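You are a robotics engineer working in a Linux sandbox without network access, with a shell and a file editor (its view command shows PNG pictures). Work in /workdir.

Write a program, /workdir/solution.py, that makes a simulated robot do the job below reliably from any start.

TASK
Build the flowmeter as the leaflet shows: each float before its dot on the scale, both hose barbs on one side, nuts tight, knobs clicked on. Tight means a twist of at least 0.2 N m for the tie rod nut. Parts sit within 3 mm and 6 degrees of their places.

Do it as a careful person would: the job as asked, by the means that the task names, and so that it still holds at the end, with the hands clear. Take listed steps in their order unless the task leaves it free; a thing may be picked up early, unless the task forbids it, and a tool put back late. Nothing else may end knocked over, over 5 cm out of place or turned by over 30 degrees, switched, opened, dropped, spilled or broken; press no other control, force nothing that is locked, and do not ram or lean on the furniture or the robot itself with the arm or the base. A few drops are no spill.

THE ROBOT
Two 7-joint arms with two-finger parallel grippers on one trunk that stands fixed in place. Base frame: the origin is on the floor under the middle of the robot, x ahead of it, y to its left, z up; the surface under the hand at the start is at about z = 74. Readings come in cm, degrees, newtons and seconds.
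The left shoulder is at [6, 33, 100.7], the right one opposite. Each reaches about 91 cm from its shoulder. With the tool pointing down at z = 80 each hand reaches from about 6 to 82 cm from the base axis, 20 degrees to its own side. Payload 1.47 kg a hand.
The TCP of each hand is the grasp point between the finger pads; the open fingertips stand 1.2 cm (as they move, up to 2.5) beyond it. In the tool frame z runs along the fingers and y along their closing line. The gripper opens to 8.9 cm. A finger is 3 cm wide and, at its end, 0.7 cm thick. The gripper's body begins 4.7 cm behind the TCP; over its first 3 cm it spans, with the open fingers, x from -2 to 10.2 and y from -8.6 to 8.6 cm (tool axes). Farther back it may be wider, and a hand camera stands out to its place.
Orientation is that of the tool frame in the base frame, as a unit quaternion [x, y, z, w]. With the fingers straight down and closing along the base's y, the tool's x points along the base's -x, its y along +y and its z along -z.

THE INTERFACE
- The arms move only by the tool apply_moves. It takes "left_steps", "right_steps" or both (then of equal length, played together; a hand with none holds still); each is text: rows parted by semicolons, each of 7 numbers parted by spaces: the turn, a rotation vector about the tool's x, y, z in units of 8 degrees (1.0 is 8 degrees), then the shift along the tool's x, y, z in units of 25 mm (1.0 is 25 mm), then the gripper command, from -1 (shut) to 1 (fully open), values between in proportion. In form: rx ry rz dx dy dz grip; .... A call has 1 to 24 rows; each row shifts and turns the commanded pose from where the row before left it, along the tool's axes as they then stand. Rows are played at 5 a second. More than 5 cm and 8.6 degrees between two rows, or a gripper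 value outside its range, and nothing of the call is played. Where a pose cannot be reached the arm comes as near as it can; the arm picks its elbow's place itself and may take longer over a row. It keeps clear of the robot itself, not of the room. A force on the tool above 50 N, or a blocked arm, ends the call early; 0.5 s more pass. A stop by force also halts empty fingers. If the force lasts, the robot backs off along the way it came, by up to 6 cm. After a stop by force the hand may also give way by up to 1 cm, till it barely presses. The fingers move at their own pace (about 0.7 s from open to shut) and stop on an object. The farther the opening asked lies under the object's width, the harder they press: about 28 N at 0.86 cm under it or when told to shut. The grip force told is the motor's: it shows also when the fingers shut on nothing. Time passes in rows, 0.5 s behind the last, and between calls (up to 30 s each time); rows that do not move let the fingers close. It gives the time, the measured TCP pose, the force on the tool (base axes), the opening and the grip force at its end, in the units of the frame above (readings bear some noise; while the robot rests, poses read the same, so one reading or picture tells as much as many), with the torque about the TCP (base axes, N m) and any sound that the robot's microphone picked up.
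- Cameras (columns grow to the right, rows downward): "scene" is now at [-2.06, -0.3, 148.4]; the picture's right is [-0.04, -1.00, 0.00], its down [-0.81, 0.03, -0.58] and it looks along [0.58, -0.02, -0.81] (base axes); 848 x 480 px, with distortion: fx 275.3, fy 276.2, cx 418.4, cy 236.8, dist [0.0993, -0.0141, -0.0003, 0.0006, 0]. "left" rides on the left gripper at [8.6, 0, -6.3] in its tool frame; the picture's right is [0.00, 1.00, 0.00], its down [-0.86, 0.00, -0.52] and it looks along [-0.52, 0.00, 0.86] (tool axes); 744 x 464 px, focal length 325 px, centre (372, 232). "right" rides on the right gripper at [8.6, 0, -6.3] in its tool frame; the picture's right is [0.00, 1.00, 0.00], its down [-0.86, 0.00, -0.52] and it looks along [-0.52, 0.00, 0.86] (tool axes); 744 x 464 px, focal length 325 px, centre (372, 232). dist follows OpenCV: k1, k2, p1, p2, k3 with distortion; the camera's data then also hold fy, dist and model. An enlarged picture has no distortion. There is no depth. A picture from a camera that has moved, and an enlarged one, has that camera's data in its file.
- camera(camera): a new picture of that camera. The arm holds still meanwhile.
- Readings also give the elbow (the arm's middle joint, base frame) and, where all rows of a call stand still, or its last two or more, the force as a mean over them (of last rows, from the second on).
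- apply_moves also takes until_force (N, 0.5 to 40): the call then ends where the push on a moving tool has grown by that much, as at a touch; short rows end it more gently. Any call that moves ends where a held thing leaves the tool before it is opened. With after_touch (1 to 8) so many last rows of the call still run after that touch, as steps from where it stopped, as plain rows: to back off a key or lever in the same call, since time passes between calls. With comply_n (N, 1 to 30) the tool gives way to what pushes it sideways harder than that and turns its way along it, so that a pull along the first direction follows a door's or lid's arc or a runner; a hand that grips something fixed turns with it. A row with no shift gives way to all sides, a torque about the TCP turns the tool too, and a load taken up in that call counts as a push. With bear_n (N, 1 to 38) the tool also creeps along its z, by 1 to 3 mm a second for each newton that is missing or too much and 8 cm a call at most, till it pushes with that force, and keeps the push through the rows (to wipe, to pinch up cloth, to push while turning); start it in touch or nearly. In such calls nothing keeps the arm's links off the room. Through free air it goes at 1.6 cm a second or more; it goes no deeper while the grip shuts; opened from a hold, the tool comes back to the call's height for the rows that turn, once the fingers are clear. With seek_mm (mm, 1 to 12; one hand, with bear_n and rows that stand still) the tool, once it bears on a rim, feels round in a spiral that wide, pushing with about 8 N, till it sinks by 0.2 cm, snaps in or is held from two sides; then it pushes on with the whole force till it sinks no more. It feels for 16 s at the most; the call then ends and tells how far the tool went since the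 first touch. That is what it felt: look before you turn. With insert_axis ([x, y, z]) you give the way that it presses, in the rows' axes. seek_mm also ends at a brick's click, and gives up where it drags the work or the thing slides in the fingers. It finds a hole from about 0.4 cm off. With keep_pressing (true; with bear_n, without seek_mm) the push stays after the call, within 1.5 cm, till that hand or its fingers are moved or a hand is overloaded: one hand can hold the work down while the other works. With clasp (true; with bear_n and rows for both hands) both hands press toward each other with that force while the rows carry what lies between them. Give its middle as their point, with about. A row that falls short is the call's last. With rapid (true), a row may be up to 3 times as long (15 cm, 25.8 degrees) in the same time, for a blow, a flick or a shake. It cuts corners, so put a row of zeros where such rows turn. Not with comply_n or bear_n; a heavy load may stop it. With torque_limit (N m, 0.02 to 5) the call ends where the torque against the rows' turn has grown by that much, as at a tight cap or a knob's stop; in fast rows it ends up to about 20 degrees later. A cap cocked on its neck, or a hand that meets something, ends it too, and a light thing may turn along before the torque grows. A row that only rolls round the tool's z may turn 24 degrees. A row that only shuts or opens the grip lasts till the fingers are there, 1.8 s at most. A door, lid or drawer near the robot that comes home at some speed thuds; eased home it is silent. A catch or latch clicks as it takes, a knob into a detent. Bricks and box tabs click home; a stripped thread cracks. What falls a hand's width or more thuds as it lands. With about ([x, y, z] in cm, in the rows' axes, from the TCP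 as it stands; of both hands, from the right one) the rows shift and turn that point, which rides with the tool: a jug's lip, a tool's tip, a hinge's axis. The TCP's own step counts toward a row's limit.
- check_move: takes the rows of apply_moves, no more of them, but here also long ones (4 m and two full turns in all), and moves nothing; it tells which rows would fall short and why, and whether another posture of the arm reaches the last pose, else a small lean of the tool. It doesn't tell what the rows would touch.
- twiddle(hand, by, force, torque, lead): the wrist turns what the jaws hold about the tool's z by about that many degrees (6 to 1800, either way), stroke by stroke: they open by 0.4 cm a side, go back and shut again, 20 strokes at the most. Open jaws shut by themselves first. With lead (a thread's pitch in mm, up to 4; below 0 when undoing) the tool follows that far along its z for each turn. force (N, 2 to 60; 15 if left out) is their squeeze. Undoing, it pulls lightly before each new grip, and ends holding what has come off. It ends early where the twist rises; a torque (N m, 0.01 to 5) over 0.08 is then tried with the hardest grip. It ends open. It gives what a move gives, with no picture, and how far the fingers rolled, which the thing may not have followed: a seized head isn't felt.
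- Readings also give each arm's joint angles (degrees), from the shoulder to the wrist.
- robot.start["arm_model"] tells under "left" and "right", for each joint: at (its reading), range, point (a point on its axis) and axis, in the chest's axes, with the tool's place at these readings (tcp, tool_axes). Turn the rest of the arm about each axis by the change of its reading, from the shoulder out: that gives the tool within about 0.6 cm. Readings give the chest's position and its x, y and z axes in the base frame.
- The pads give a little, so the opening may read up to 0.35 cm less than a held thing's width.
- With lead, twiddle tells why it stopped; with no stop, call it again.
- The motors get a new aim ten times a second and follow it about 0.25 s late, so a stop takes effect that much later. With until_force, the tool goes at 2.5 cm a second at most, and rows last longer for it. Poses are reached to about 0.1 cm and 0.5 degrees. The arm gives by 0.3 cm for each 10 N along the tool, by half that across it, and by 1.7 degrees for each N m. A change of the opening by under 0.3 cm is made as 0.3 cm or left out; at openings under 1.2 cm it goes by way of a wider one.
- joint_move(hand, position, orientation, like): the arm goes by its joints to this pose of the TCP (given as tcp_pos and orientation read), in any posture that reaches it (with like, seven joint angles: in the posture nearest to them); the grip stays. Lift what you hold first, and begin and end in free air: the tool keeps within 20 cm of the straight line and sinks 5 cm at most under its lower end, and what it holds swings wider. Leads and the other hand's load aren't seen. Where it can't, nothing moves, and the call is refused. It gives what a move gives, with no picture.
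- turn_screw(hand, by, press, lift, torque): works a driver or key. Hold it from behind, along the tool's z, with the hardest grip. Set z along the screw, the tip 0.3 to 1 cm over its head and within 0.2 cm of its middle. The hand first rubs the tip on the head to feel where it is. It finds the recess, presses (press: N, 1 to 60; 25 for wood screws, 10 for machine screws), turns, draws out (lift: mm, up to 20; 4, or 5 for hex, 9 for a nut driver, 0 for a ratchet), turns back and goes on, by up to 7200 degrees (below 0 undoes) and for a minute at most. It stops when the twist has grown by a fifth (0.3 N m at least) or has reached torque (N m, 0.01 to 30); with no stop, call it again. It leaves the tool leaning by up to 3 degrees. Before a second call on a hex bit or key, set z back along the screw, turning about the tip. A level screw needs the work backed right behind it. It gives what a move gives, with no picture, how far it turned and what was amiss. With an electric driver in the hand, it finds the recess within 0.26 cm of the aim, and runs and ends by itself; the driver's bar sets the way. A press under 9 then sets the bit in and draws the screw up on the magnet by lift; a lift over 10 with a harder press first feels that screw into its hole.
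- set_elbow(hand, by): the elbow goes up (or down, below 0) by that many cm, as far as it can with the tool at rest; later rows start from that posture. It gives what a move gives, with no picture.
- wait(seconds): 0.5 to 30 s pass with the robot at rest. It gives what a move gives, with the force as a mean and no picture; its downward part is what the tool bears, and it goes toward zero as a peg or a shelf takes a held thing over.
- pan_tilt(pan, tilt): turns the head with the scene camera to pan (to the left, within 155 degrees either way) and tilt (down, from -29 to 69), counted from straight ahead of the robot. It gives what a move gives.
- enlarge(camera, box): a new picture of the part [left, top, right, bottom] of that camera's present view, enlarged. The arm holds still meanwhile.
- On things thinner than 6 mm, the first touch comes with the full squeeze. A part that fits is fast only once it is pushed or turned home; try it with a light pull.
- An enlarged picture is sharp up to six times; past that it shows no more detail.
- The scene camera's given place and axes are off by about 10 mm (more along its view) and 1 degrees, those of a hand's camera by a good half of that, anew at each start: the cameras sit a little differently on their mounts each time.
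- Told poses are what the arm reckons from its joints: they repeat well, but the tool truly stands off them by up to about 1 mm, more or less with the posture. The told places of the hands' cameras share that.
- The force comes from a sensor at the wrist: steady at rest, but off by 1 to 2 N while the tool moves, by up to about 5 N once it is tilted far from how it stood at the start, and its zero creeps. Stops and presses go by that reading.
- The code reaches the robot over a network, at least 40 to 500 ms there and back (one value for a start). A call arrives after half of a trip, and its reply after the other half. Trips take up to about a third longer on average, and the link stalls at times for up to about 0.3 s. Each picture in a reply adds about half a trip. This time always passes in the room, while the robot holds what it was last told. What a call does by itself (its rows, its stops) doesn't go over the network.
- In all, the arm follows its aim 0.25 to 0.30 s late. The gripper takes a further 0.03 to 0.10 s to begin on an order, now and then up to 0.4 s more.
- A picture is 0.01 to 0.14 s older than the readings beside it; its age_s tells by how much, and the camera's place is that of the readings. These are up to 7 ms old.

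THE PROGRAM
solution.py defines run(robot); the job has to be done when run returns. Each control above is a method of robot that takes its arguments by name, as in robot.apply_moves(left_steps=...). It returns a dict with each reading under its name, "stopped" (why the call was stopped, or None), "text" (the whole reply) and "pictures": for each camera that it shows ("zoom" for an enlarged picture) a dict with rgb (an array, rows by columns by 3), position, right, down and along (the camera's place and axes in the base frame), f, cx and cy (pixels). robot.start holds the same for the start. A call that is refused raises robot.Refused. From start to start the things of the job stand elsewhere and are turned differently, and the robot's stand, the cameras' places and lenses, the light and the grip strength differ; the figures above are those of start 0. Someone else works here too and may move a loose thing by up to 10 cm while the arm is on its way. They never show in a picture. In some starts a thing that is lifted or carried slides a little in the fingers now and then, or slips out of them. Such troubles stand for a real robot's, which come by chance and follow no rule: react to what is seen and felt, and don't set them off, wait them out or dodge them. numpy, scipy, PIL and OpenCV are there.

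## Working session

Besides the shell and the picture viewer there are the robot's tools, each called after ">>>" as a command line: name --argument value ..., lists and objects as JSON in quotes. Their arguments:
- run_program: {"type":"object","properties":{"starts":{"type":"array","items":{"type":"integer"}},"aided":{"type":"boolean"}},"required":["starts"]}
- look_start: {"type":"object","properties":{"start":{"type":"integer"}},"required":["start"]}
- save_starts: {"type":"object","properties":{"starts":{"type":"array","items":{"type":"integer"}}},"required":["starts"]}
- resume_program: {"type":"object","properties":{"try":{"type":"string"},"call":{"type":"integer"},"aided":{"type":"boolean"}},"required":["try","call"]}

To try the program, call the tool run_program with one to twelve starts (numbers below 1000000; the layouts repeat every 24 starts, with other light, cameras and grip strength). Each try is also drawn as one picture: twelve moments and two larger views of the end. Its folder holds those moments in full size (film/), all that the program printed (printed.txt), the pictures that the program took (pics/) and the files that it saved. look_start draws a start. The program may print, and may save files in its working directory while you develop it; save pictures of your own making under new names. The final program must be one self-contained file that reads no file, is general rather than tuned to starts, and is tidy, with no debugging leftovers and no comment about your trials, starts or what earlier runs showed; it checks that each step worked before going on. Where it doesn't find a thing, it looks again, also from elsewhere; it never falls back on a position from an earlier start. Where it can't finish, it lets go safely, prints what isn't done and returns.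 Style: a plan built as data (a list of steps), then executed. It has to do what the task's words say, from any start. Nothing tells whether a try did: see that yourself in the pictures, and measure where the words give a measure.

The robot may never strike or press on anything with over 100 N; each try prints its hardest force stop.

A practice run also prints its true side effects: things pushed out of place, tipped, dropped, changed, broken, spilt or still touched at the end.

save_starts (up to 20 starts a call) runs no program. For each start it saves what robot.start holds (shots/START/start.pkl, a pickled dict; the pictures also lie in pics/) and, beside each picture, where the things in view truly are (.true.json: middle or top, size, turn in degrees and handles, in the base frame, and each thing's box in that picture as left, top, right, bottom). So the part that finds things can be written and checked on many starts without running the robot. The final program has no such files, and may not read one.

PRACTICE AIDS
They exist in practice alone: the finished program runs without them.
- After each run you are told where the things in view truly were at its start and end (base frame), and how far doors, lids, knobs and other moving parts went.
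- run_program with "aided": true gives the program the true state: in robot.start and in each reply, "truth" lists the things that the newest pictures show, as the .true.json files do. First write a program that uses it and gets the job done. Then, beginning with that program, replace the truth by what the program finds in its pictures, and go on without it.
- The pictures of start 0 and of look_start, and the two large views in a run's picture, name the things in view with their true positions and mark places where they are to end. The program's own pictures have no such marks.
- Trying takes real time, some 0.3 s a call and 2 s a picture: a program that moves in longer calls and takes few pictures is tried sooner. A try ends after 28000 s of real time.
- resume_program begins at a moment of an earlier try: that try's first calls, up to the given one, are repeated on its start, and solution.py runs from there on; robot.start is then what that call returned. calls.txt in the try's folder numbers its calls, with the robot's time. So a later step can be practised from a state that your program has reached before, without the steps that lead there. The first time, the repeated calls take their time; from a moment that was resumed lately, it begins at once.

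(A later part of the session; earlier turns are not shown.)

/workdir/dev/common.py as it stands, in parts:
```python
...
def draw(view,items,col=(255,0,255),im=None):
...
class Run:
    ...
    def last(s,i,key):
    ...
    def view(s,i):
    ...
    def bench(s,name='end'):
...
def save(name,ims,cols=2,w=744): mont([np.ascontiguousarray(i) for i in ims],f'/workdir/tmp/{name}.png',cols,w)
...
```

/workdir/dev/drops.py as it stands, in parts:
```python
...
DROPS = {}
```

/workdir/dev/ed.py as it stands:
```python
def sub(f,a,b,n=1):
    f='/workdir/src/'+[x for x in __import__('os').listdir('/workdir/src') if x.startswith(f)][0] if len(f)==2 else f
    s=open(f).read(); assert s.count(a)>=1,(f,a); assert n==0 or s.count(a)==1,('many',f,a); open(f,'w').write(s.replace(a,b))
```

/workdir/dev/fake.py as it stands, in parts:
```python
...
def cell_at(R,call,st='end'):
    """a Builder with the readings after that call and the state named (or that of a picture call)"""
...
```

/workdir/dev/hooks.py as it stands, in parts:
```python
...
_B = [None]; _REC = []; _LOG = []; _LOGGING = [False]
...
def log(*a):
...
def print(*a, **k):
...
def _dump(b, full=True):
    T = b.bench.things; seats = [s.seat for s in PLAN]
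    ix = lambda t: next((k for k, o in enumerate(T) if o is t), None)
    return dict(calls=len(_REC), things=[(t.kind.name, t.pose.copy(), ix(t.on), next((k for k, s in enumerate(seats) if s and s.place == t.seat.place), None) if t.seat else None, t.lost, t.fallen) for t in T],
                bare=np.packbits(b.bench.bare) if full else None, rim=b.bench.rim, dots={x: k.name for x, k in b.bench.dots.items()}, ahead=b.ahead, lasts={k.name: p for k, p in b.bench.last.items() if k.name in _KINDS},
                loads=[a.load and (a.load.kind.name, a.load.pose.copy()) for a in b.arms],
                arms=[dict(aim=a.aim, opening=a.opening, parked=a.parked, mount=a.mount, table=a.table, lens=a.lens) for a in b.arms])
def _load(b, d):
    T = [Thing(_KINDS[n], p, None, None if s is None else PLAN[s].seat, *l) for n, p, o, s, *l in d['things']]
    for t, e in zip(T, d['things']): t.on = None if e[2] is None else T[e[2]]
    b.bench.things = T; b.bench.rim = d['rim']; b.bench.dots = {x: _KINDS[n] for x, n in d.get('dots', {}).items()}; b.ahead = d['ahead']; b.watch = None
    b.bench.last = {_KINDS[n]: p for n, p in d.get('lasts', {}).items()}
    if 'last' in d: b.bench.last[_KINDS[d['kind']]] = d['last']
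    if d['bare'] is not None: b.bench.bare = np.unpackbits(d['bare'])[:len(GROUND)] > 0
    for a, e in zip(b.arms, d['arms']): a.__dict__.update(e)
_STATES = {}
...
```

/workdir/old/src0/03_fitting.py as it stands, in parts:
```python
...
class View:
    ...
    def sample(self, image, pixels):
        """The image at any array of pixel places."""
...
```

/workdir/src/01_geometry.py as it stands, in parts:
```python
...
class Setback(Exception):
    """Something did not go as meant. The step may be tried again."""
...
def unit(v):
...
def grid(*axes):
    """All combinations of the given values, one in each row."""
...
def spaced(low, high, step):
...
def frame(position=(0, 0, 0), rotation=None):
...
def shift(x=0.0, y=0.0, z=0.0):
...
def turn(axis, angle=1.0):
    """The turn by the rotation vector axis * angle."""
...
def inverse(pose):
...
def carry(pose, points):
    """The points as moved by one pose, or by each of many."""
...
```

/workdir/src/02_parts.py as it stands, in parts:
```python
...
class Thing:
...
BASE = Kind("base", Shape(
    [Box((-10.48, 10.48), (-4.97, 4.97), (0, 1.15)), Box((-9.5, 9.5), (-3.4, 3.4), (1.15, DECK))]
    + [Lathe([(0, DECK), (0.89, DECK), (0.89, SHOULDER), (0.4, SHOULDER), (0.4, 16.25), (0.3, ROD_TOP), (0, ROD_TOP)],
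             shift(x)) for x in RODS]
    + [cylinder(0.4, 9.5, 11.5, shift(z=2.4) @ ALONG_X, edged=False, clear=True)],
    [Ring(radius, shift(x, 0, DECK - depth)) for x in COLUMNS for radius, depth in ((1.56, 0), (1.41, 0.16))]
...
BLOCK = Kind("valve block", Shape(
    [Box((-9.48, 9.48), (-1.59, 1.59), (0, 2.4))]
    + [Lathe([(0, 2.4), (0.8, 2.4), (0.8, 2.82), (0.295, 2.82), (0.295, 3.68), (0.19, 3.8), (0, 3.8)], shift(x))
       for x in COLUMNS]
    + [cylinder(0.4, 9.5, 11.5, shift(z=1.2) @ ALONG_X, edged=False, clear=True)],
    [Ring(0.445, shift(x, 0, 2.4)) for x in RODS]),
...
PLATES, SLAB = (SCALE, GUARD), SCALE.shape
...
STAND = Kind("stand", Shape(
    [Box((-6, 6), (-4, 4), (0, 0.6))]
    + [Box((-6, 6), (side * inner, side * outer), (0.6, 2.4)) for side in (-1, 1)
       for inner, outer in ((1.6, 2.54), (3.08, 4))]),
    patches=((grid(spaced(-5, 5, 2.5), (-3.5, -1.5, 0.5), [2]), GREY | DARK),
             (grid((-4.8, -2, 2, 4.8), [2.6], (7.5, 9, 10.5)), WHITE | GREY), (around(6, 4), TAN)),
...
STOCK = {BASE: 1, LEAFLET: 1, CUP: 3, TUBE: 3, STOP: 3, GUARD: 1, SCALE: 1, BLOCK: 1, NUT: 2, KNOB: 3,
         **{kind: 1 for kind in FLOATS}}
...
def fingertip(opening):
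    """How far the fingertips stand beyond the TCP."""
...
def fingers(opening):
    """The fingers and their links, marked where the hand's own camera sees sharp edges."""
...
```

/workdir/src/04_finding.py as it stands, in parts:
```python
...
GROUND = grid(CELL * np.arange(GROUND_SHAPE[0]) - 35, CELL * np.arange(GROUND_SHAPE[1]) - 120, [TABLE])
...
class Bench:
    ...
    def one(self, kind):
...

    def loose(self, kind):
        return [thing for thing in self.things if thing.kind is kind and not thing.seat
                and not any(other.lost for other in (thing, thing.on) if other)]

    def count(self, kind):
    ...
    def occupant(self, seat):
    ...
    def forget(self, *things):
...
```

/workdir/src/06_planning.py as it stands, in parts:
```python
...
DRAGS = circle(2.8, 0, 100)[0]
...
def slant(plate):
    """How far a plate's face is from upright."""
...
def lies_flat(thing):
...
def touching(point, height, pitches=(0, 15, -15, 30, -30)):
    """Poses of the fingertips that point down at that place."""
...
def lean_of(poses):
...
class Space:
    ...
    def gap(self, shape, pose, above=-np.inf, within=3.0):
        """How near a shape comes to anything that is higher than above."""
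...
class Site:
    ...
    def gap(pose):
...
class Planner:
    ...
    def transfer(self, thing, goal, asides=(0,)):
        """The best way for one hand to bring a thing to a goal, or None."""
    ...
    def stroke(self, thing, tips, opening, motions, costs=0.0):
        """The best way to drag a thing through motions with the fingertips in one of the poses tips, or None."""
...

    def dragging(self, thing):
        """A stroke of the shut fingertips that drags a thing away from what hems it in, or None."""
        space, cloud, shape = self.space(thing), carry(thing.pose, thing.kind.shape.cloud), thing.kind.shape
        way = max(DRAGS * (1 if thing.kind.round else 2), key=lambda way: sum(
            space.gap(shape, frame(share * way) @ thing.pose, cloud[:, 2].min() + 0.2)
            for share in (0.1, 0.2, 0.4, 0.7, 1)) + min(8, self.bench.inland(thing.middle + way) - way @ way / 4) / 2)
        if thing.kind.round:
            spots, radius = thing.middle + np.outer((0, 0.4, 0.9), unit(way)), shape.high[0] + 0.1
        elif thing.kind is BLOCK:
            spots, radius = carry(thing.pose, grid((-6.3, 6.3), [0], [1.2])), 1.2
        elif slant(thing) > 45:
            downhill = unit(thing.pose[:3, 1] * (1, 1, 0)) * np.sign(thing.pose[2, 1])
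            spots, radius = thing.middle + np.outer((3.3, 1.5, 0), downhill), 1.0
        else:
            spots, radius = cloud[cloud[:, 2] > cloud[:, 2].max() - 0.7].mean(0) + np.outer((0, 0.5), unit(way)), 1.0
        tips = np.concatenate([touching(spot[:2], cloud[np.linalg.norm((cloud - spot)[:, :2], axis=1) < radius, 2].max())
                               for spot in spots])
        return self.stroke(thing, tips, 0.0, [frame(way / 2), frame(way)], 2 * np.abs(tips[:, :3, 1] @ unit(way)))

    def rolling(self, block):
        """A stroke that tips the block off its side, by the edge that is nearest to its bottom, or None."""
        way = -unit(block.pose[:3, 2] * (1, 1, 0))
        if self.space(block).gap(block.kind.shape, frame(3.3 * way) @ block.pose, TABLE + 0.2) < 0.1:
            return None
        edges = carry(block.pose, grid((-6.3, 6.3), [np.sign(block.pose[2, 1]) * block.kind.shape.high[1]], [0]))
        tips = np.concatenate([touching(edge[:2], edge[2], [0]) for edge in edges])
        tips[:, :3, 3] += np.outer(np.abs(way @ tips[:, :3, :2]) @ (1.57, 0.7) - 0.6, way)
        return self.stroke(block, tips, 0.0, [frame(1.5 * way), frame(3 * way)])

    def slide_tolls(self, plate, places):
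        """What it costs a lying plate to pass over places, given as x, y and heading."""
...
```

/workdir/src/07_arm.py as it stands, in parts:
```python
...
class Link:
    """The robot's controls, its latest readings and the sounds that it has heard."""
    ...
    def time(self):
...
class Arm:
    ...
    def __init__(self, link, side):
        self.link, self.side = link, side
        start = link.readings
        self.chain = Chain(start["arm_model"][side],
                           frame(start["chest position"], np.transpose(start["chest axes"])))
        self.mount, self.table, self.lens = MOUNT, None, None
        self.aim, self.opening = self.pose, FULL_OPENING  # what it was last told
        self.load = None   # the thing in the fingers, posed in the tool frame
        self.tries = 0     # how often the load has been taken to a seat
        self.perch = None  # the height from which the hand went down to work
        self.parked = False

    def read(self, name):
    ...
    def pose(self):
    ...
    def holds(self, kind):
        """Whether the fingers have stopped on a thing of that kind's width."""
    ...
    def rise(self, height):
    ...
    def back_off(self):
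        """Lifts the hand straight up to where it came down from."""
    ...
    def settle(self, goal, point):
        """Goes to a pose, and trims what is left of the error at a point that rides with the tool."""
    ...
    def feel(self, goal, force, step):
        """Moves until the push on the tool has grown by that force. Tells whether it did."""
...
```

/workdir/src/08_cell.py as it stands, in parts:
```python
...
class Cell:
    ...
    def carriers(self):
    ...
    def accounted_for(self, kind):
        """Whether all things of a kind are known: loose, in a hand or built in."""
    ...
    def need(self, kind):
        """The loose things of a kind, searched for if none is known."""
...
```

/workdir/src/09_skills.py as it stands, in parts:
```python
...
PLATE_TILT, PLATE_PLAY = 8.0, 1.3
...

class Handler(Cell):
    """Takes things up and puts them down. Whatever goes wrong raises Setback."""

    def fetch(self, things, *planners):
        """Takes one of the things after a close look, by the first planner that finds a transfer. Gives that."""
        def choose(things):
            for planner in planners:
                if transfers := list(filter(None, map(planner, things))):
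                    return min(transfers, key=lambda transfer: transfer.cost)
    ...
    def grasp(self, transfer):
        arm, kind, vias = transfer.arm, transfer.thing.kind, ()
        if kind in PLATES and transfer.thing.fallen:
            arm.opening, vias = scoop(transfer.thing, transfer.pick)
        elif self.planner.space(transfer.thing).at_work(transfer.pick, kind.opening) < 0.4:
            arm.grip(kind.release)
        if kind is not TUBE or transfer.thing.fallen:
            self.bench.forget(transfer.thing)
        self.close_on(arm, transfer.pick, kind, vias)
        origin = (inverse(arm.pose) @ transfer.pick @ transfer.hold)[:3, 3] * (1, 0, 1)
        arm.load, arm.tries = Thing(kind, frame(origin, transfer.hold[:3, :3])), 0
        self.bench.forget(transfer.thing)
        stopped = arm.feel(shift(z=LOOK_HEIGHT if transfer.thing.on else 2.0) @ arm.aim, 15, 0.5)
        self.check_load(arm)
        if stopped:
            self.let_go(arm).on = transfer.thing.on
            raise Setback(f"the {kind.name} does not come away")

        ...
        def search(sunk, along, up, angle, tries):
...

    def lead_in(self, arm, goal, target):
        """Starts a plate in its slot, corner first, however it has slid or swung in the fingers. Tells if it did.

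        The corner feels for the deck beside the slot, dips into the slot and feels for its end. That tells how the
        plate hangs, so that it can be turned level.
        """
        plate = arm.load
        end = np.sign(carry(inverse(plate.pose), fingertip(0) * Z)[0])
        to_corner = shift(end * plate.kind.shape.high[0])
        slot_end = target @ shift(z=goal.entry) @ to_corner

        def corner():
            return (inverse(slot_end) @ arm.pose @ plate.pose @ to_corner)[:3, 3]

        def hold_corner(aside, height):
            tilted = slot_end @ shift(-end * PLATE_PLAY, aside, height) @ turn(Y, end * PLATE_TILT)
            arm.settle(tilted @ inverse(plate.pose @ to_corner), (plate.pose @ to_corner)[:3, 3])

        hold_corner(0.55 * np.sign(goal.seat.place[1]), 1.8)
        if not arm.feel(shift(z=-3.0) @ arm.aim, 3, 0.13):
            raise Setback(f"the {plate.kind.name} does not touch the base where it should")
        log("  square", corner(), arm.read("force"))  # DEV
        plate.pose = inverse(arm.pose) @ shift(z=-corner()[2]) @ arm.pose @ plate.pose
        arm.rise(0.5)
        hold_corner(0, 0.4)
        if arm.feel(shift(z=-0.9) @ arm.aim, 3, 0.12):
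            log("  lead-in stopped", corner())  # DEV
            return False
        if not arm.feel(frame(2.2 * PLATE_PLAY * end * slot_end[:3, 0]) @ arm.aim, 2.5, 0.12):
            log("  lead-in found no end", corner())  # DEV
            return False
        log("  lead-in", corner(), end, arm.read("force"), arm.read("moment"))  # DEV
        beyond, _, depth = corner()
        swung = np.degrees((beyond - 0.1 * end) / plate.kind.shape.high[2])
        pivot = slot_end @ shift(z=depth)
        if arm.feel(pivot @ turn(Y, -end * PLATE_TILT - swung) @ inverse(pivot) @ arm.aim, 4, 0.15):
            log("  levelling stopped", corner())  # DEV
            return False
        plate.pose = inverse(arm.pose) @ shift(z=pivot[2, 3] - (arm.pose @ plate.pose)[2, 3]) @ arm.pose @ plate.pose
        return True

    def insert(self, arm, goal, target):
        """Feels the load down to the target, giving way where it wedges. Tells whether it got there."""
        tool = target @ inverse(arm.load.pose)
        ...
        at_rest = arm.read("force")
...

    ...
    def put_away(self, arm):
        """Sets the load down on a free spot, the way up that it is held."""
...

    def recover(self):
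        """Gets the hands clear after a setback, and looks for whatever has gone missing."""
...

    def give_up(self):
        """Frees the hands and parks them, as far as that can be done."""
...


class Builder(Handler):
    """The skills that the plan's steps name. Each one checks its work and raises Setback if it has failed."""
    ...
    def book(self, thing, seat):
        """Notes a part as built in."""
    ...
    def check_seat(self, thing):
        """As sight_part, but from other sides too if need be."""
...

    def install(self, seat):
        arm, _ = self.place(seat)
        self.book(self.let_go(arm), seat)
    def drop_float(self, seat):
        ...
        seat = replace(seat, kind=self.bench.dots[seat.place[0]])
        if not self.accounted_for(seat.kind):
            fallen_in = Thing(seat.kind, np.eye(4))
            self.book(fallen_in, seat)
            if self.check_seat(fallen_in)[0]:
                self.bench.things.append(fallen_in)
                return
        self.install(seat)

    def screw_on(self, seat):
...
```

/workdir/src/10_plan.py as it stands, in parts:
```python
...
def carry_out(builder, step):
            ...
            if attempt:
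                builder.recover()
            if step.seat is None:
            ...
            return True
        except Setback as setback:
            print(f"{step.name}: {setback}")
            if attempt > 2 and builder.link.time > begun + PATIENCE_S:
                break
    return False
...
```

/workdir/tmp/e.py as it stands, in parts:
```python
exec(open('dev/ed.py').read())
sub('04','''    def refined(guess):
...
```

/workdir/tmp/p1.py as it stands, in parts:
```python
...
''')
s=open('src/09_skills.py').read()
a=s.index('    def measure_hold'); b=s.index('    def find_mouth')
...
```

```bash
cd /workdir; sed -n 30,99p src/01_geometry.py | grep -A8 "def nudges\|def carry\|def spaced"; cat dev/drops.py; grep -h "verify tube guard\|verify scale" runs/018_*/log.txt | awk '{print $4,$7}' | sort | tr '\n' ' '; echo; grep -h "verify" runs/018_*/log.txt | awk '{k=$4; for(i=1;i<=NF;i++) if($i=="sup"){split($(i+1),a,"/"); v=a[1]}; n[k]++; if(v<0.7) l[k]++; if (v<0.62) m[k]++} END{for(k in n) print k,n[k],l[k],m[k]}'
```

```text
def spaced(low, high, step):
    return np.linspace(low, high, int(np.ceil(abs(high - low) / step)) + 1)


def frame(position=(0, 0, 0), rotation=None):
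    pose = np.eye(4)
    pose[:3, 3] = position
    if rotation is not None:
        pose[:3, :3] = rotation
--
def nudges(twists):
    motions = np.tile(np.eye(4), (len(twists), 1, 1))
    motions[:, :3, :3] = Rotation.from_rotvec(twists[:, 3:], degrees=True).as_matrix()
    motions[:, :3, 3] = twists[:, :3]
    return motions


def flats(points, headings):
    return nudges(np.column_stack([points, np.outer(headings, Z)]))
--
def carry(pose, points):
    """The points as moved by one pose, or by each of many."""
    offset = pose[:3, 3] if pose.ndim == 2 else pose[:, None, :3, 3]
    return np.asarray(points, float) @ np.swapaxes(pose[..., :3, :3], -1, -2) + offset


def heading_of(vector):
    return np.degrees(np.arctan2(vector[..., 1], vector[..., 0]))


# DEV: lets a load go in mid-carry, to try the recovery
import random
_STEP = [None]
_mark = mark
def mark(b, step):
    _STEP[0] = step.name; _mark(b, step)
_follow = Arm.follow
def _drop_follow(self, *legs, step=4.5):
    share = DROPS.get(_STEP[0])
    if not (self.load and len(legs) == 3 and share is not None):
        return _follow(self, *legs, step=step)
    del DROPS[_STEP[0]]
    start, targets = self.aim, []
    for leg in legs:
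        if len(leg) > 1 or max(np.divide(apart(self.aim, leg[0]), (0.05, 0.3))) > 1:
            targets += [self.aim] * bool(targets) + self.rows_along(leg, step); self.aim = targets[-1]
    self.aim = start
    k = int(share * len(targets)); targets = (targets + [targets[-1]] * 4)[:k + 3]
    if len(targets) > 24:
        self.play(targets[:-24]); k -= len(targets) - 24; targets = targets[-24:]
    rows = []
    for n, target in enumerate(targets):
        change, self.aim = inverse(self.aim) @ target, target
        opening = 0.0 if n < k else self.load.kind.release
        rows.append(" ".join(f"{x:.6f}" for x in (*rotation_vector(change) / 8, *change[:3, 3] / 2.5, 2 * opening / FULL_OPENING - 1)))
    at = targets[min(k + 1, len(targets) - 1)] @ self.load.pose
    print('DROP', self.load.kind.name, 'share %.2f' % share, 'at', at[:3, 3] - TABLE * Z, 'in base', carry(inverse(_B[0].bench.one(BASE).pose), at[:3, 3]))
    self.link.call("apply_moves", **{f"{self.side}_steps": ";".join(rows)})
    self.grip(0.0); self.aim = self.pose; _B[0].dropped = at
    raise Setback("the held thing left the tool")
Arm.follow = _drop_follow
DROPS = {}
scale 0.82/147 scale 0.83/161 scale 0.88/147 scale 0.91/142 scale 0.93/116 scale 0.93/147 scale 0.93/150 scale 0.94/159 scale 0.96/152 scale 0.96/154 tube 0.67/174 tube 0.72/177 tube 0.73/184 tube 0.74/174 tube 0.75/157 tube 0.75/172 tube 0.76/128 tube 0.76/171 tube 0.77/183 tube 0.80/178 tube 0.82/170 tube 0.86/176 
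nut 20  
scale 10  
flow 36  
tube 12 1 
knob 30  
seal 36  
valve 10  
float 36  
```

```bash
cd /workdir; grep -h "square\|lead-in" runs/018_*/log.txt | sed 's/.*s\] *//' | cut -c1-34 | paste - - | head -30; cat > /tmp/e2.py <<'EOF'
exec(open('dev/ed.py').read())
s=open('src/09_skills.py').read()
a=s.index('    def lead_in(self'); b=s.index('    def insert(self')
s=s[:a]+'''    def lead_in(self, arm, goal, target):
        """Starts a plate in its slot, corner first, however it has slid or swung in the fingers. Tells if it did.

        The corner feels for the deck beside the slot, dips into the slot and feels for its end. That tells how the
        plate hangs, so that it can be turned level. In doubt, the other corner feels for the deck as well.
        """
        plate, mouth, half = arm.load, target @ shift(z=goal.entry), arm.load.kind.shape.high[0]
        end = np.sign(carry(inverse(plate.pose), fingertip(0) * Z)[0])
        slot_end = mouth @ shift(end * half)

        def corner():
            return (inverse(slot_end) @ arm.pose @ plate.pose @ shift(end * half))[:3, 3]

        def hold_corner(side, inward, aside, height):
            held = plate.pose @ shift(side * half)
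            tilted = mouth @ shift(side * (half - inward), aside, height) @ turn(Y, side * PLATE_TILT)
            arm.settle(tilted @ inverse(held), held[:3, 3])

        def touch(side, height):
            hold_corner(side, PLATE_PLAY, 0.55 * np.sign(goal.seat.place[1]), height)
            if not arm.feel(shift(z=-height - 2) @ arm.aim, 3, 0.13):
                raise Setback(f"the {plate.kind.name} does not touch the base where it should")
            log("  square", corner(), arm.read("force"))  # DEV
            return arm.pose

        touches = [touch(end, 1.8 + arm.in_doubt)]
        in_doubt, arm.in_doubt = arm.in_doubt or abs(corner()[2]) > 0.4, True
        arm.rise(0.5)
        if in_doubt:
            touches.append(touch(-end, 3.5))
            arm.rise(2.0)
        log("  hangs", inverse(plate.pose) @ hanging(plate, touches, mouth[2, 3]))  # DEV
        plate.pose, play = hanging(plate, touches, mouth[2, 3]), PLATE_PLAY * (1 + in_doubt)
        hold_corner(end, play, 0, 0.4)
        if arm.feel(shift(z=-0.9) @ arm.aim, 3, 0.12):
            log("  lead-in stopped", corner())  # DEV
            return False
        if not arm.feel(frame(2.2 * play * end * slot_end[:3, 0]) @ arm.aim, 2.5, 0.12):
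            log("  lead-in found no end", corner())  # DEV
            return False
        log("  lead-in", corner(), end, arm.read("force"), arm.read("moment"))  # DEV
        beyond, _, depth = corner()
        swung = 0 if in_doubt else np.degrees((beyond - 0.1 * end) / plate.kind.shape.high[2])
        pivot = slot_end @ shift(z=depth)
        if arm.feel(pivot @ turn(Y, -end * PLATE_TILT - swung) @ inverse(pivot) @ arm.aim, 4, 0.15):
            log("  levelling stopped", corner())  # DEV
            return False
        plate.pose = inverse(arm.pose) @ shift(z=pivot[2, 3] - (arm.pose @ plate.pose)[2, 3]) @ arm.pose @ plate.pose
        return True

'''+s[b:]
open('src/09_skills.py','w').write(s)
sub('09','''class Handler(Cell):''','''def hanging(plate, touches, level):
    """How a plate has slid and swung in the fingers, if it just meets a level at each of these poses of the hand."""
    pads, swings = frame((fingertip(plate.kind.width) - 0.7) * Z, plate.pose[:3, :3]), spaced(-30, 30, 0.25)
    poses = pads @ np.array([turn(Y, swing) for swing in swings]) @ inverse(pads) @ plate.pose
    heights = np.array([carry(touch @ poses, plate.kind.shape.corners)[..., 2].min(1) - level for touch in touches])
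    best = np.argmin(np.ptp(heights, axis=0) + 1e-3 * np.abs(swings))
    return poses[best] @ shift(z=-heights[:, best].mean())


class Handler(Cell):''')
sub('09','''        arm.load, arm.tries = Thing(kind, frame(origin, transfer.hold[:3, :3])), 0
''','''        arm.load, arm.tries, arm.in_doubt = Thing(kind, frame(origin, transfer.hold[:3, :3])), 0, transfer.thing.fallen
''')
sub('07','''        self.load = None   # the thing in the fingers, posed in the tool frame
        self.tries = 0     # how often the load has been taken to a seat
        self.perch = None  # the height from which the hand went down to work
''','''        self.load = None       # the thing in the fingers, posed in the tool frame
        self.tries = 0         # how often the load has been taken to a seat
        self.in_doubt = False  # whether the load may hang far from how it is thought to
        self.perch = None      # the height from which the hand went down to work
''')
# recovery
s=open('src/09_skills.py').read()
a=s.index('    def recover(self'); b=s.index('    def give_up(self')
s=s[:a]+'''    def free_hands(self):
        """Gets the hands clear after a setback. Gives the kind of the thing that has slipped out, if one has."""
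        slipped = None
        for arm in self.arms:
            if arm.load and not arm.holds(arm.load.kind):
                self.bench.last[arm.load.kind] = arm.pose @ arm.load.pose
                slipped, arm.load, self.watch = arm.load.kind, None, arm.pose[:3, 3]
            arm.back_off()
        for arm in self.carriers():
            if arm.tries != 1 and arm.load.kind not in PLATES:
                self.put_away(arm)
        return slipped

    def find_missing(self, slipped):
        """Looks for what has slipped out, and for whatever else has not yet been searched for in vain."""
        for kind in STOCK:
            if kind is slipped or not (self.accounted_for(kind) or kind in self.missed or self.carriers()):
                self.missed.add(kind)
                with suppress(Setback):
                    if self.search(kind):
                        self.missed.remove(kind)

'''+s[b:]
open('src/09_skills.py','w').write(s)
sub('09','''    def install(self, seat):
''','''    def claim(self, seat):
        """Books a part that has got into its seat by itself, if it is seen there. Tells whether it is."""
        thing = Thing(seat.kind, np.eye(4))
        self.book(thing, seat)
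        if not self.check_seat(thing)[0]:
            return False
        self.bench.forget(*(other for other in self.bench.strays(seat.kind) if other.fallen))
        self.bench.things.append(thing)
        return True

    def recover(self, step):
        """Clears up after a setback. A part that has gone astray near its seat may have fallen into it."""
        slipped, seat = self.free_hands(), step.seat
        if step.skill is Builder.install and not self.carriers() and not self.bench.occupant(seat):
            poses = [thing.pose for thing in self.bench.strays(seat.kind) if thing.fallen]
            if not self.accounted_for(seat.kind) and seat.kind in self.bench.last:
                poses.append(self.bench.last[seat.kind])
            place = carry(self.need(BASE)[0].pose, seat.place)
            with suppress(Setback):
                if any(np.linalg.norm((pose[:3, 3] - place)[:2]) < 7 for pose in poses) and self.claim(seat):
                    return
        self.find_missing(slipped)

    def install(self, seat):
''')
sub('09','''        if not self.accounted_for(seat.kind):
            fallen_in = Thing(seat.kind, np.eye(4))
            self.book(fallen_in, seat)
            if self.check_seat(fallen_in)[0]:
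                self.bench.things.append(fallen_in)
                return
        self.install(seat)
''','''        if self.accounted_for(seat.kind) or not self.claim(seat):
            self.install(seat)
''')
sub('04','''    def loose(self, kind):
        return [thing for thing in self.things if thing.kind is kind and not thing.seat
                and not any(other.lost for other in (thing, thing.on) if other)]
''','''    def strays(self, kind):
        return [thing for thing in self.things if thing.kind is kind and not thing.seat]

    def loose(self, kind):
        return [thing for thing in self.strays(kind) if not any(other.lost for other in (thing, thing.on) if other)]
''')
sub('10','builder.recover()','builder.recover(step)')
sub('10','''        except Setback as setback:
''','''        except (Setback, ValueError, LookupError, cv2.error) as setback:
''')
# dragging
s=open('src/06_planning.py').read()
a=s.index('    def dragging(self'); b=s.index('    def rolling(self')
s=s[:a]+'''    def dragging(self, thing):
        """A stroke of the shut fingertips that drags a thing away from what hems it in, or else jogs it. Or None."""
        space, cloud, shape = self.space(thing), carry(thing.pose, thing.kind.shape.cloud), thing.kind.shape

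        def merit(way):
            room = sum(space.gap(shape, frame(share * way) @ thing.pose, cloud[:, 2].min() + 0.2)
                       for share in (0.1, 0.2, 0.4, 0.7, 1))
            inland = self.bench.inland(thing.middle + way)
            return room + min(8, inland - way @ way / 4) / 2 + 5 * min(0, inland - shape.radius - 1)

        def pull(way):
            if thing.kind.round:
                spots, radius = thing.middle + np.outer((0, 0.4, 0.9), unit(way)), shape.high[0] + 0.1
            elif thing.kind is BLOCK:
                spots, radius = carry(thing.pose, grid((-6.3, 6.3), [0], [1.2])), 1.2
            elif slant(thing) > 45:
                downhill = unit(thing.pose[:3, 1] * (1, 1, 0)) * np.sign(thing.pose[2, 1])
                spots, radius = thing.middle + np.outer((3.3, 1.5, 0), downhill), 1.0
            else:
                top = cloud[cloud[:, 2] > cloud[:, 2].max() - 0.7].mean(0)
                spots, radius = top + np.outer((0, 0.5), unit(way)), 1.0
            heights = [cloud[np.linalg.norm((cloud - spot)[:, :2], axis=1) < radius, 2].max() for spot in spots]
            tips = np.concatenate([touching(spot[:2], height, range(-45, 46, 15))
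                                   for spot, height in zip(spots, heights)])
            return self.stroke(thing, tips, 0.0, [frame(way / 2), frame(way)], 2 * np.abs(tips[:, :3, 1] @ unit(way)))

        ways = sorted(DRAGS * (1 if thing.kind.round else 2), key=merit, reverse=True)
        return next(filter(None, (pull(share * way) for share in (1, 0.35) for way in ways[:4])), None)

'''+s[b:]
open('src/06_planning.py','w').write(s)
EOF
python /tmp/e2.py; python build.py; sed -n 1,60p build.py
```

```text
square [-1.25 -0.56 -0.03] [0.1 0.	lead-in [ 0.06 -0.04 -0.42] 1.0 [ 
square [-1.33  0.47 -0.04] [0.2 0.	lead-in [ 0.09 -0.11 -0.5 ] 1.0 [ 
square [ 1.28 -0.5  -0.01] [-0.1 -	lead-in [-0.05 -0.   -0.44] -1.0 [
square [1.19 0.6  0.01] [-0.3 -0.3	lead-in [ 0.02  0.02 -0.48] -1.0 [
square [-1.21 -0.49 -0.08] [0.3 0.	lead-in [ 0.09  0.   -0.45] 1.0 [ 
square [ 1.21  0.52 -0.13] [ 0.1 -	lead-in stopped [ 1.27 -0.   -0.09
square [1.21 0.6  0.16] [ 0.4 -0.4	lead-in [-0.12 -0.09 -0.48] -1.0 [
square [-1.29 -0.54 -0.12] [-0.1  	lead-in [ 0.02  0.02 -0.48] 1.0 [-
square [ 1.21  0.48 -0.05] [ 0.1 -	lead-in [-0.04 -0.02 -0.48] -1.0 [
square [ 1.29 -0.59 -0.02] [0.1 0.	lead-in [-0.07 -0.   -0.48] -1.0 [
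square [ 1.27  0.47 -0.12] [0.  0.	lead-in [ 0.01  0.05 -0.54] -1.0 [
square [ 1.24 -0.58 -0.18] [ 0.8 -	lead-in [ 0.05  0.01 -0.39] -1.0 [
square [ 1.15  0.57 -0.05] [ 0.7 -	lead-in [-0.05  0.01 -0.39] -1.0 [
square [ 1.28 -0.52 -0.04] [0.  0.	lead-in [ 0.    0.02 -0.52] -1.0 [
square [ 1.24 -0.53 -0.03] [-0.3  	lead-in [-0.01  0.01 -0.52] -1.0 [
square [1.3  0.5  0.04] [-0.3  0.5	lead-in [ 0.36 -0.   -0.53] -1.0 [
square [-1.3  -0.53 -0.23] [0.5 0.	lead-in [-0.05 -0.01 -0.48] 1.0 [ 
square [-1.27  0.54 -0.26] [0.2 0.	lead-in [ 0.07 -0.04 -0.49] 1.0 [-
square [ 1.3  -0.56 -0.02] [0.  0.	lead-in [-0.02 -0.01 -0.46] -1.0 [
square [-1.28 -0.51 -0.06] [-0.4 -	lead-in [-0.03 -0.04 -0.53] 1.0 [-
square [-1.22  0.61 -0.07] [-0.9  	lead-in [ 0.03 -0.01 -0.43] 1.0 [-
square [-1.22 -0.55 -0.15] [ 0.4  	lead-in [ 0.01  0.01 -0.47] 1.0 [-
square [ 1.26  0.61 -0.03] [-0.1  	lead-in [-0.   -0.02 -0.45] -1.0 [
3127 lines
"""build.py [final] [first=STEP] [last=STEP] [skip=a,b] [from=RUNDIR]"""
import glob,sys,pickle,base64,zlib,re
o=dict(a.split('=') if '=' in a else (a,1) for a in sys.argv[1:])
s=''.join(open(f).read() for f in sorted(glob.glob('/workdir/src/[0-9]*.py')))
if 'final' in o:
    s=s.replace("    steps = begin(builder, PLAN)  # DEV\n","").replace("for step in steps:","for step in PLAN:").replace("enumerate(steps)","enumerate(PLAN)")
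    s=''.join(l for l in s.splitlines(True) if not l.rstrip().endswith('# DEV'))
else:
    res=None
    if 'from' in o:
        d=pickle.load(open(glob.glob('/workdir/runs/'+o['from']+'*/rec.pkl')[0],'rb'))['states'][o['first']]; res=base64.b64encode(zlib.compress(pickle.dumps(d))).decode(); print('resume at call',d['calls'])
    s+=open('/workdir/dev/hooks.py').read()+'RESUME, FIRST, LAST, SKIP = %r, %r, %r, %r\n'%(res,o.get('first'),o.get('last'),[k for k in o.get('skip','').split(',') if k])
if 'with' in o:
    s+=''.join(open('/workdir/dev/%s.py'%k).read() for k in o['with'].split(','))
open('/workdir/solution.py','w').write(s); compile(s,'s','exec'); print(len(s.splitlines()),'lines')
```

```bash
cd /workdir; cat > dev/swing.py <<'EOF'

# DEV: one plate is dropped, the other is believed to hang otherwise than it does
PATIENCE_S = 700
_SW = {}
_begin = begin
def begin(b, plan):
    rnd = random.Random(int(1000 * abs(sum(b.link.readings['left_tcp_pos']) + sum(b.link.readings['right_tcp_pos']))))
    dropped, swung = rnd.sample(PLATES, 2)
    DROPS[dropped.name] = rnd.uniform(0.15, 0.9)
    _SW[swung] = (rnd.choice((-1, 1)) * rnd.uniform(6, 16), rnd.uniform(0, 1.2))
    return _begin(b, plan)
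_lead_in = Handler.lead_in
def _swung_lead_in(self, arm, goal, target):
    if arm.load.kind in _SW:
        angle, sink = _SW.pop(arm.load.kind); plate = arm.load
        pads = frame((fingertip(plate.kind.width) - 0.7) * Z, plate.pose[:3, :3])
        plate.pose = pads @ turn(Y, angle) @ inverse(pads) @ plate.pose @ shift(z=sink)
        print('SWING', plate.kind.name, round(angle, 1), round(sink, 2))
    return _lead_in(self, arm, goal, target)
Handler.lead_in = _swung_lead_in
_carry_out = carry_out
def carry_out(b, step):
    ok = _carry_out(b, step)
    print('RESULT', step.name, ok) if step.name in ('tube guard', 'scale plate', 'valve block') or not ok else None
    if not ok: b.give_up()
    return True
_capped = Link.call
def _cap(self, control, **kw):
    if len(_REC) > 290: raise RuntimeError('call cap')
    return _capped(self, control, **kw)
Link.call = _cap
EOF
python - <<'EOF'
exec(open('dev/ed.py').read())
sub('/workdir/dev/hooks.py',"bare=np.packbits(b.bench.bare) if full else None,","bare=np.packbits(b.bench.bare) if full else None, green=np.packbits(b.bench.green) if full else None,")
sub('/workdir/dev/hooks.py',"    for a, e in zip(b.arms, d['arms'])","    if d.get('green') is not None: b.bench.green = np.unpackbits(d['green'])[:len(GROUND)] > 0\n    for a, e in zip(b.arms, d['arms'])")
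sub('10','''            print(f"{step.name}: {setback}")
''','''            print(f"{step.name}: {setback}")
            log(traceback.format_exc()) if not isinstance(setback, Setback) else None  # DEV
''')
EOF
cat > dev/t29.py <<'EOF'
exec(open('/workdir/dev/fake.py').read())
for run,call in (('032_start95',44),):
    R=Run(run); b=cell_at(R,call,call); _B[0]=b
    for t in b.bench.things:
        if t.fallen:
            t0=time.time(); s=b.planner.dragging(t); print(run,t.kind.name,t.middle,s and (s.arm.side,s.start[:3,3],lean_of(s.start),s.motions[-1][:3,3]),time.time()-t0)
for run in ('032_start72','032_start87','032_start93'):
    R=Run(run); seen=set()
    for i,c in enumerate(R.calls,1):
        st=c.get('state')
        if not st: continue
        for e in st['things']:
            if e[5] and e[0] in('tube guard','scale plate') and (key:=tuple(e[1][:3,3].round(0))) not in seen and len(seen)<4:
                seen.add(key); b=cell_at(R,i,i); _B[0]=b; t=[t for t in b.bench.things if t.fallen and t.kind.name==e[0]][0]
                if lies_flat(t): continue
                t0=time.time(); s=b.planner.dragging(t); print(run,i,t.kind.name,t.middle,round(slant(t)),s and (s.arm.side,s.start[:3,3],lean_of(s.start),s.motions[-1][:3,3]),time.time()-t0)
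EOF
python dev/t29.py; python build.py "last=scale plate" skip=seal,flow,float with=drops,swing
```

```text
[0 113s] 032_start95 seal cup [ 48.984 -16.875  78.275] ('right', array([ 48.538, -15.208,  81.76 ]), np.float64(45.00000000000001), array([-2.425,  1.4  ,  0.   ])) 3.239664316177368
[0 1433s] 032_start72 456 scale plate [ 52.455 -15.382  78.086] 42 None 21.07880711555481
[0 1613s] 032_start72 503 scale plate [ 52.274 -15.122  77.901] 42 None 26.719549894332886
[0 1073s] 032_start87 386 tube guard [ 36.315 -14.164  74.984] 81 ('left', array([ 33.037, -13.78 ,  77.205]), np.float64(0.0), array([ 2.8 , -4.85,  0.  ])) 0.6461184024810791
3193 lines
```

```bash
cd /workdir; cat > /tmp/v.py <<'EOF'
exec(open('/workdir/dev/fake.py').read())
ims=[]
for run,call in (('032_start72',456),('032_start87',386)):
    R=Run(run); b=cell_at(R,call,call); t=[t for t in b.bench.things if t.fallen and t.kind in PLATES][0]
    cs=[i for i in range(call-12,call) if R.calls[i-1]['control']=='camera'][-3:]
    ims+=[draw(R.view(c),[(t.kind.shape,t.pose)]) for c in cs]
    print(run,'in base',inverse(b.bench.one(BASE).pose)@t.pose, 'stand',b.bench.one(STAND).pose[:3,3])
save('v',ims,3,600)
EOF
python /tmp/v.py; f(){ grep -v 'tumbled\|stops so far\|locate\|trued\|refit\|route' runs/032_start$1/log.txt | sed -n "/== $2/,/RESULT $2/p" | cut -c1-170 | grep '!!\|drag\|brink\|slid\|plan' | head -$3; }; echo 87;  f 87 'tube guard' 22
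```

```text
032_start72 in base [[ -0.518   0.634   0.575 -14.705]
 [ -0.855  -0.389  -0.342   4.611]
 [  0.007  -0.669   0.743   0.049]
 [  0.      0.      0.      1.   ]] stand [ 49.259 -25.578  73.949]
032_start87 in base [[ 0.986 -0.156 -0.056 -2.727]
 [ 0.053 -0.019  0.998  5.352]
 [-0.157 -0.988 -0.011  1.04 ]
 [ 0.     0.     0.     1.   ]] stand [ 51.403 -38.624  74.098]
87
   [263 563s] plan right tube guard cost 2.9 lean 0/0 pick [ 49.91 -35.56  85.71] hdg 59/-14 hold [-1.9   0.   11.02] to [38.31 -0.92 87.22]
!! [267 571s] DROP tube guard share 0.35 at [ 39.46 -16.9    2.9 ] in base [-6.73 12.56  2.88]
!! [269 576s] tube guard: the held thing left the tool
   [279 603s] drag tube guard left 0.0 [ 40.75 -16.84  77.58] rot [-173.9   46.6    0. ] [ 45.6  -19.64  77.58] rot [-173.9   46.6    0. ]
!! [287 648s] tube guard: there was no way to take the tube guard as it lay
   [300 709s] brink [ 22.1  -57.75  74.  ] rot [  0.   0. 180.] [ 20.5  -57.75  74.  ] rot [  0.   0. 180.]
   [300 709s] drag tube guard right 7.0 [ 44.52 -18.83  76.27] rot [142.8 109.6  -0. ] [ 38.21 -27.78  76.27] rot [142.2 110.4  -0. ]
   [307 731s] slid sup 0.94/178 [-0.11 -0.22  0.  ] rot [0. 0. 0.] TRUTH [([38.3, -26.8, 74.2], 90)]
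   [307 731s] drag tube guard left 7.0 [ 38.2  -27.44  76.2 ] rot [148.4 -85.7  19.5] [ 29.05 -32.75  76.2 ] rot [163.7 -58.   21.6]
   [316 768s] slid sup 0.97/159 [ 0.2  -0.06  0.  ] rot [ 0.   0.  -6.7] TRUTH [([28.9, -32.1, 74.2], 90)]
   [316 768s] drag tube guard right 7.0 [ 29.74 -33.03  76.2 ] rot [-175.   23.   23.] [ 29.36 -42.68  76.2 ] rot [175.2  22.4 -23.1]
   [325 798s] slid sup 0.87/225 [ 0.17 -0.42  0.  ] rot [ 0.   0.  -2.9] TRUTH [([28.2, -41.7, 74.2], 90)]
   [325 798s] drag tube guard right 7.0 [ 29.4  -42.65  76.2 ] rot [-168.8   45.2   22.2] [ 29.53 -51.47  76.2 ] rot [177.6   8.5 -23.4]
   [332 816s] slid sup 0.94/182 [ 0.03 -0.33  0.  ] rot [ 0.   0.  -2.2] TRUTH [([28.1, -51.1, 74.2], 90)]
   [332 816s] drag tube guard right 7.0 [ 29.05 -51.23  76.27] rot [178.5  23.5  -0. ] [ 23.1  -57.75  76.27] rot [176.6  34.8  -0. ]
   [339 836s] slid sup 0.82/172 [-0.07  0.    0.  ] rot [ 0.   0.  -0.2] TRUTH [([22.2, -57.8, 74.2], 90)]
   [340 843s] plan right tube guard cost 11.7 lean 45/0 pick [ 19.67 -59.64  81.99] hdg -90/166 hold [-1.9  -0.   11.02] to [34.62 -0.03 87.2 ]
!! [349 869s] tube guard: the right hand did not arrive: stopped in row 5 (right hand): the held thing left the tool; the commanded pose is now the measured one
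   [359 926s] drag tube guard left 0.0 [ 28.06 -12.02  77.1 ] rot [-180.    0.    0.] [ 33.66 -12.02  77.1 ] rot [-180.    0.    0.]
!! [367 979s] tube guard: there was no way to take the tube guard as it lay
   [398 1101s] drag tube guard left 0.0 [ 33.06 -13.81  77.21] rot [-142.8  109.6    0. ] [ 35.86 -18.66  77.21] rot [-142.8  109.6    0. ]
!! [405 1133s] tube guard: there was no way to take the tube guard as it lay
```

View /workdir/tmp/v.png

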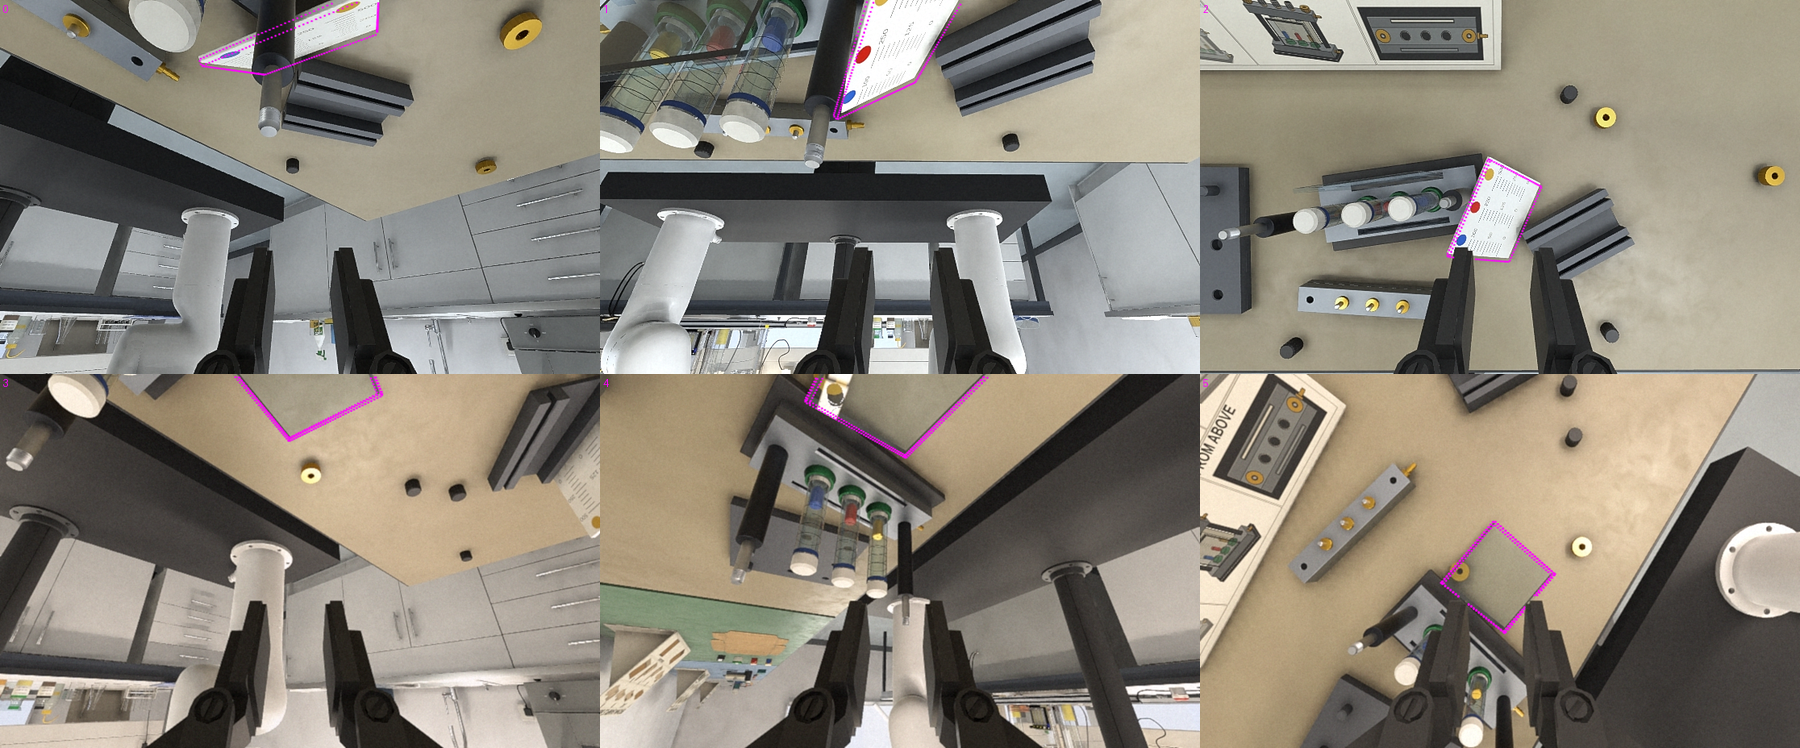

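```bash
cd /workdir; python - <<'EOF'
exec(open('dev/ed.py').read())
sub('06','''            elif slant(thing) > 45:
                downhill = unit(thing.pose[:3, 1] * (1, 1, 0)) * np.sign(thing.pose[2, 1])
                spots, radius = thing.middle + np.outer((3.3, 1.5, 0), downhill), 1.0
            else:
                top = cloud[cloud[:, 2] > cloud[:, 2].max() - 0.7].mean(0)
                spots, radius = top + np.outer((0, 0.5), unit(way)), 1.0
''','''            else:
                downhill = unit(thing.pose[:3, 1] * (1, 1, 0)) * np.sign(thing.pose[2, 1])
                face = thing.middle + np.outer((3.3, 1.5, 0), downhill)
                top = thing.middle - downhill * 5.3 * np.sin(np.radians(slant(thing)))
                top = top + np.outer((0, -3.5, 3.5), np.cross(downhill, Z))
                spots, radius = [*face[:3 * (slant(thing) > 38)], *top[:3 * (slant(thing) < 50)]], 1.0
''')
sub('06','''downhill = unit(thing.pose[:3, 1] * (1, 1, 0)) * np.sign(thing.pose[2, 1])''','''downhill = unit(thing.pose[:3, 1] * (1, 1, 0)) * np.copysign(1, thing.pose[2, 1])''')
sub('06','''            heights = [cloud[np.linalg.norm((cloud - spot)[:, :2], axis=1) < radius, 2].max() for spot in spots]
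            tips = np.concatenate([touching(spot[:2], height, range(-45, 46, 15))
                                   for spot, height in zip(spots, heights)])
''','''            under = cKDTree(cloud[:, :2]).query_ball_point(np.array(spots)[:, :2], radius)
            tips = np.concatenate([touching(spot[:2], cloud[rows, 2].max(), range(-45, 46, 15))
                                   for spot, rows in zip(spots, under) if rows])
''')
EOF
python dev/t29.py; python build.py "last=scale plate" skip=seal,flow,float with=drops,swing
```

```text
[0 113s] 032_start95 seal cup [ 48.984 -16.875  78.275] ('right', array([ 48.538, -15.208,  81.76 ]), np.float64(45.00000000000001), array([-2.425,  1.4  ,  0.   ])) 3.639491319656372
[0 1433s] 032_start72 456 scale plate [ 52.455 -15.382  78.086] 42 ('right', array([ 57.629, -13.817,  84.532]), np.float64(15.000000000000018), array([ 4.85, -2.8 ,  0.  ])) 2.461148977279663
[0 1613s] 032_start72 503 scale plate [ 52.274 -15.122  77.901] 42 ('right', array([ 51.379, -17.053,  79.95 ]), np.float64(15.000000000000018), array([ 4.85, -2.8 ,  0.  ])) 3.922628879547119
[0 1073s] 032_start87 386 tube guard [ 36.315 -14.164  74.984] 81 ('left', array([ 33.037, -13.78 ,  77.205]), np.float64(0.0), array([ 2.8 , -4.85,  0.  ])) 0.5747628211975098
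3193 lines
```

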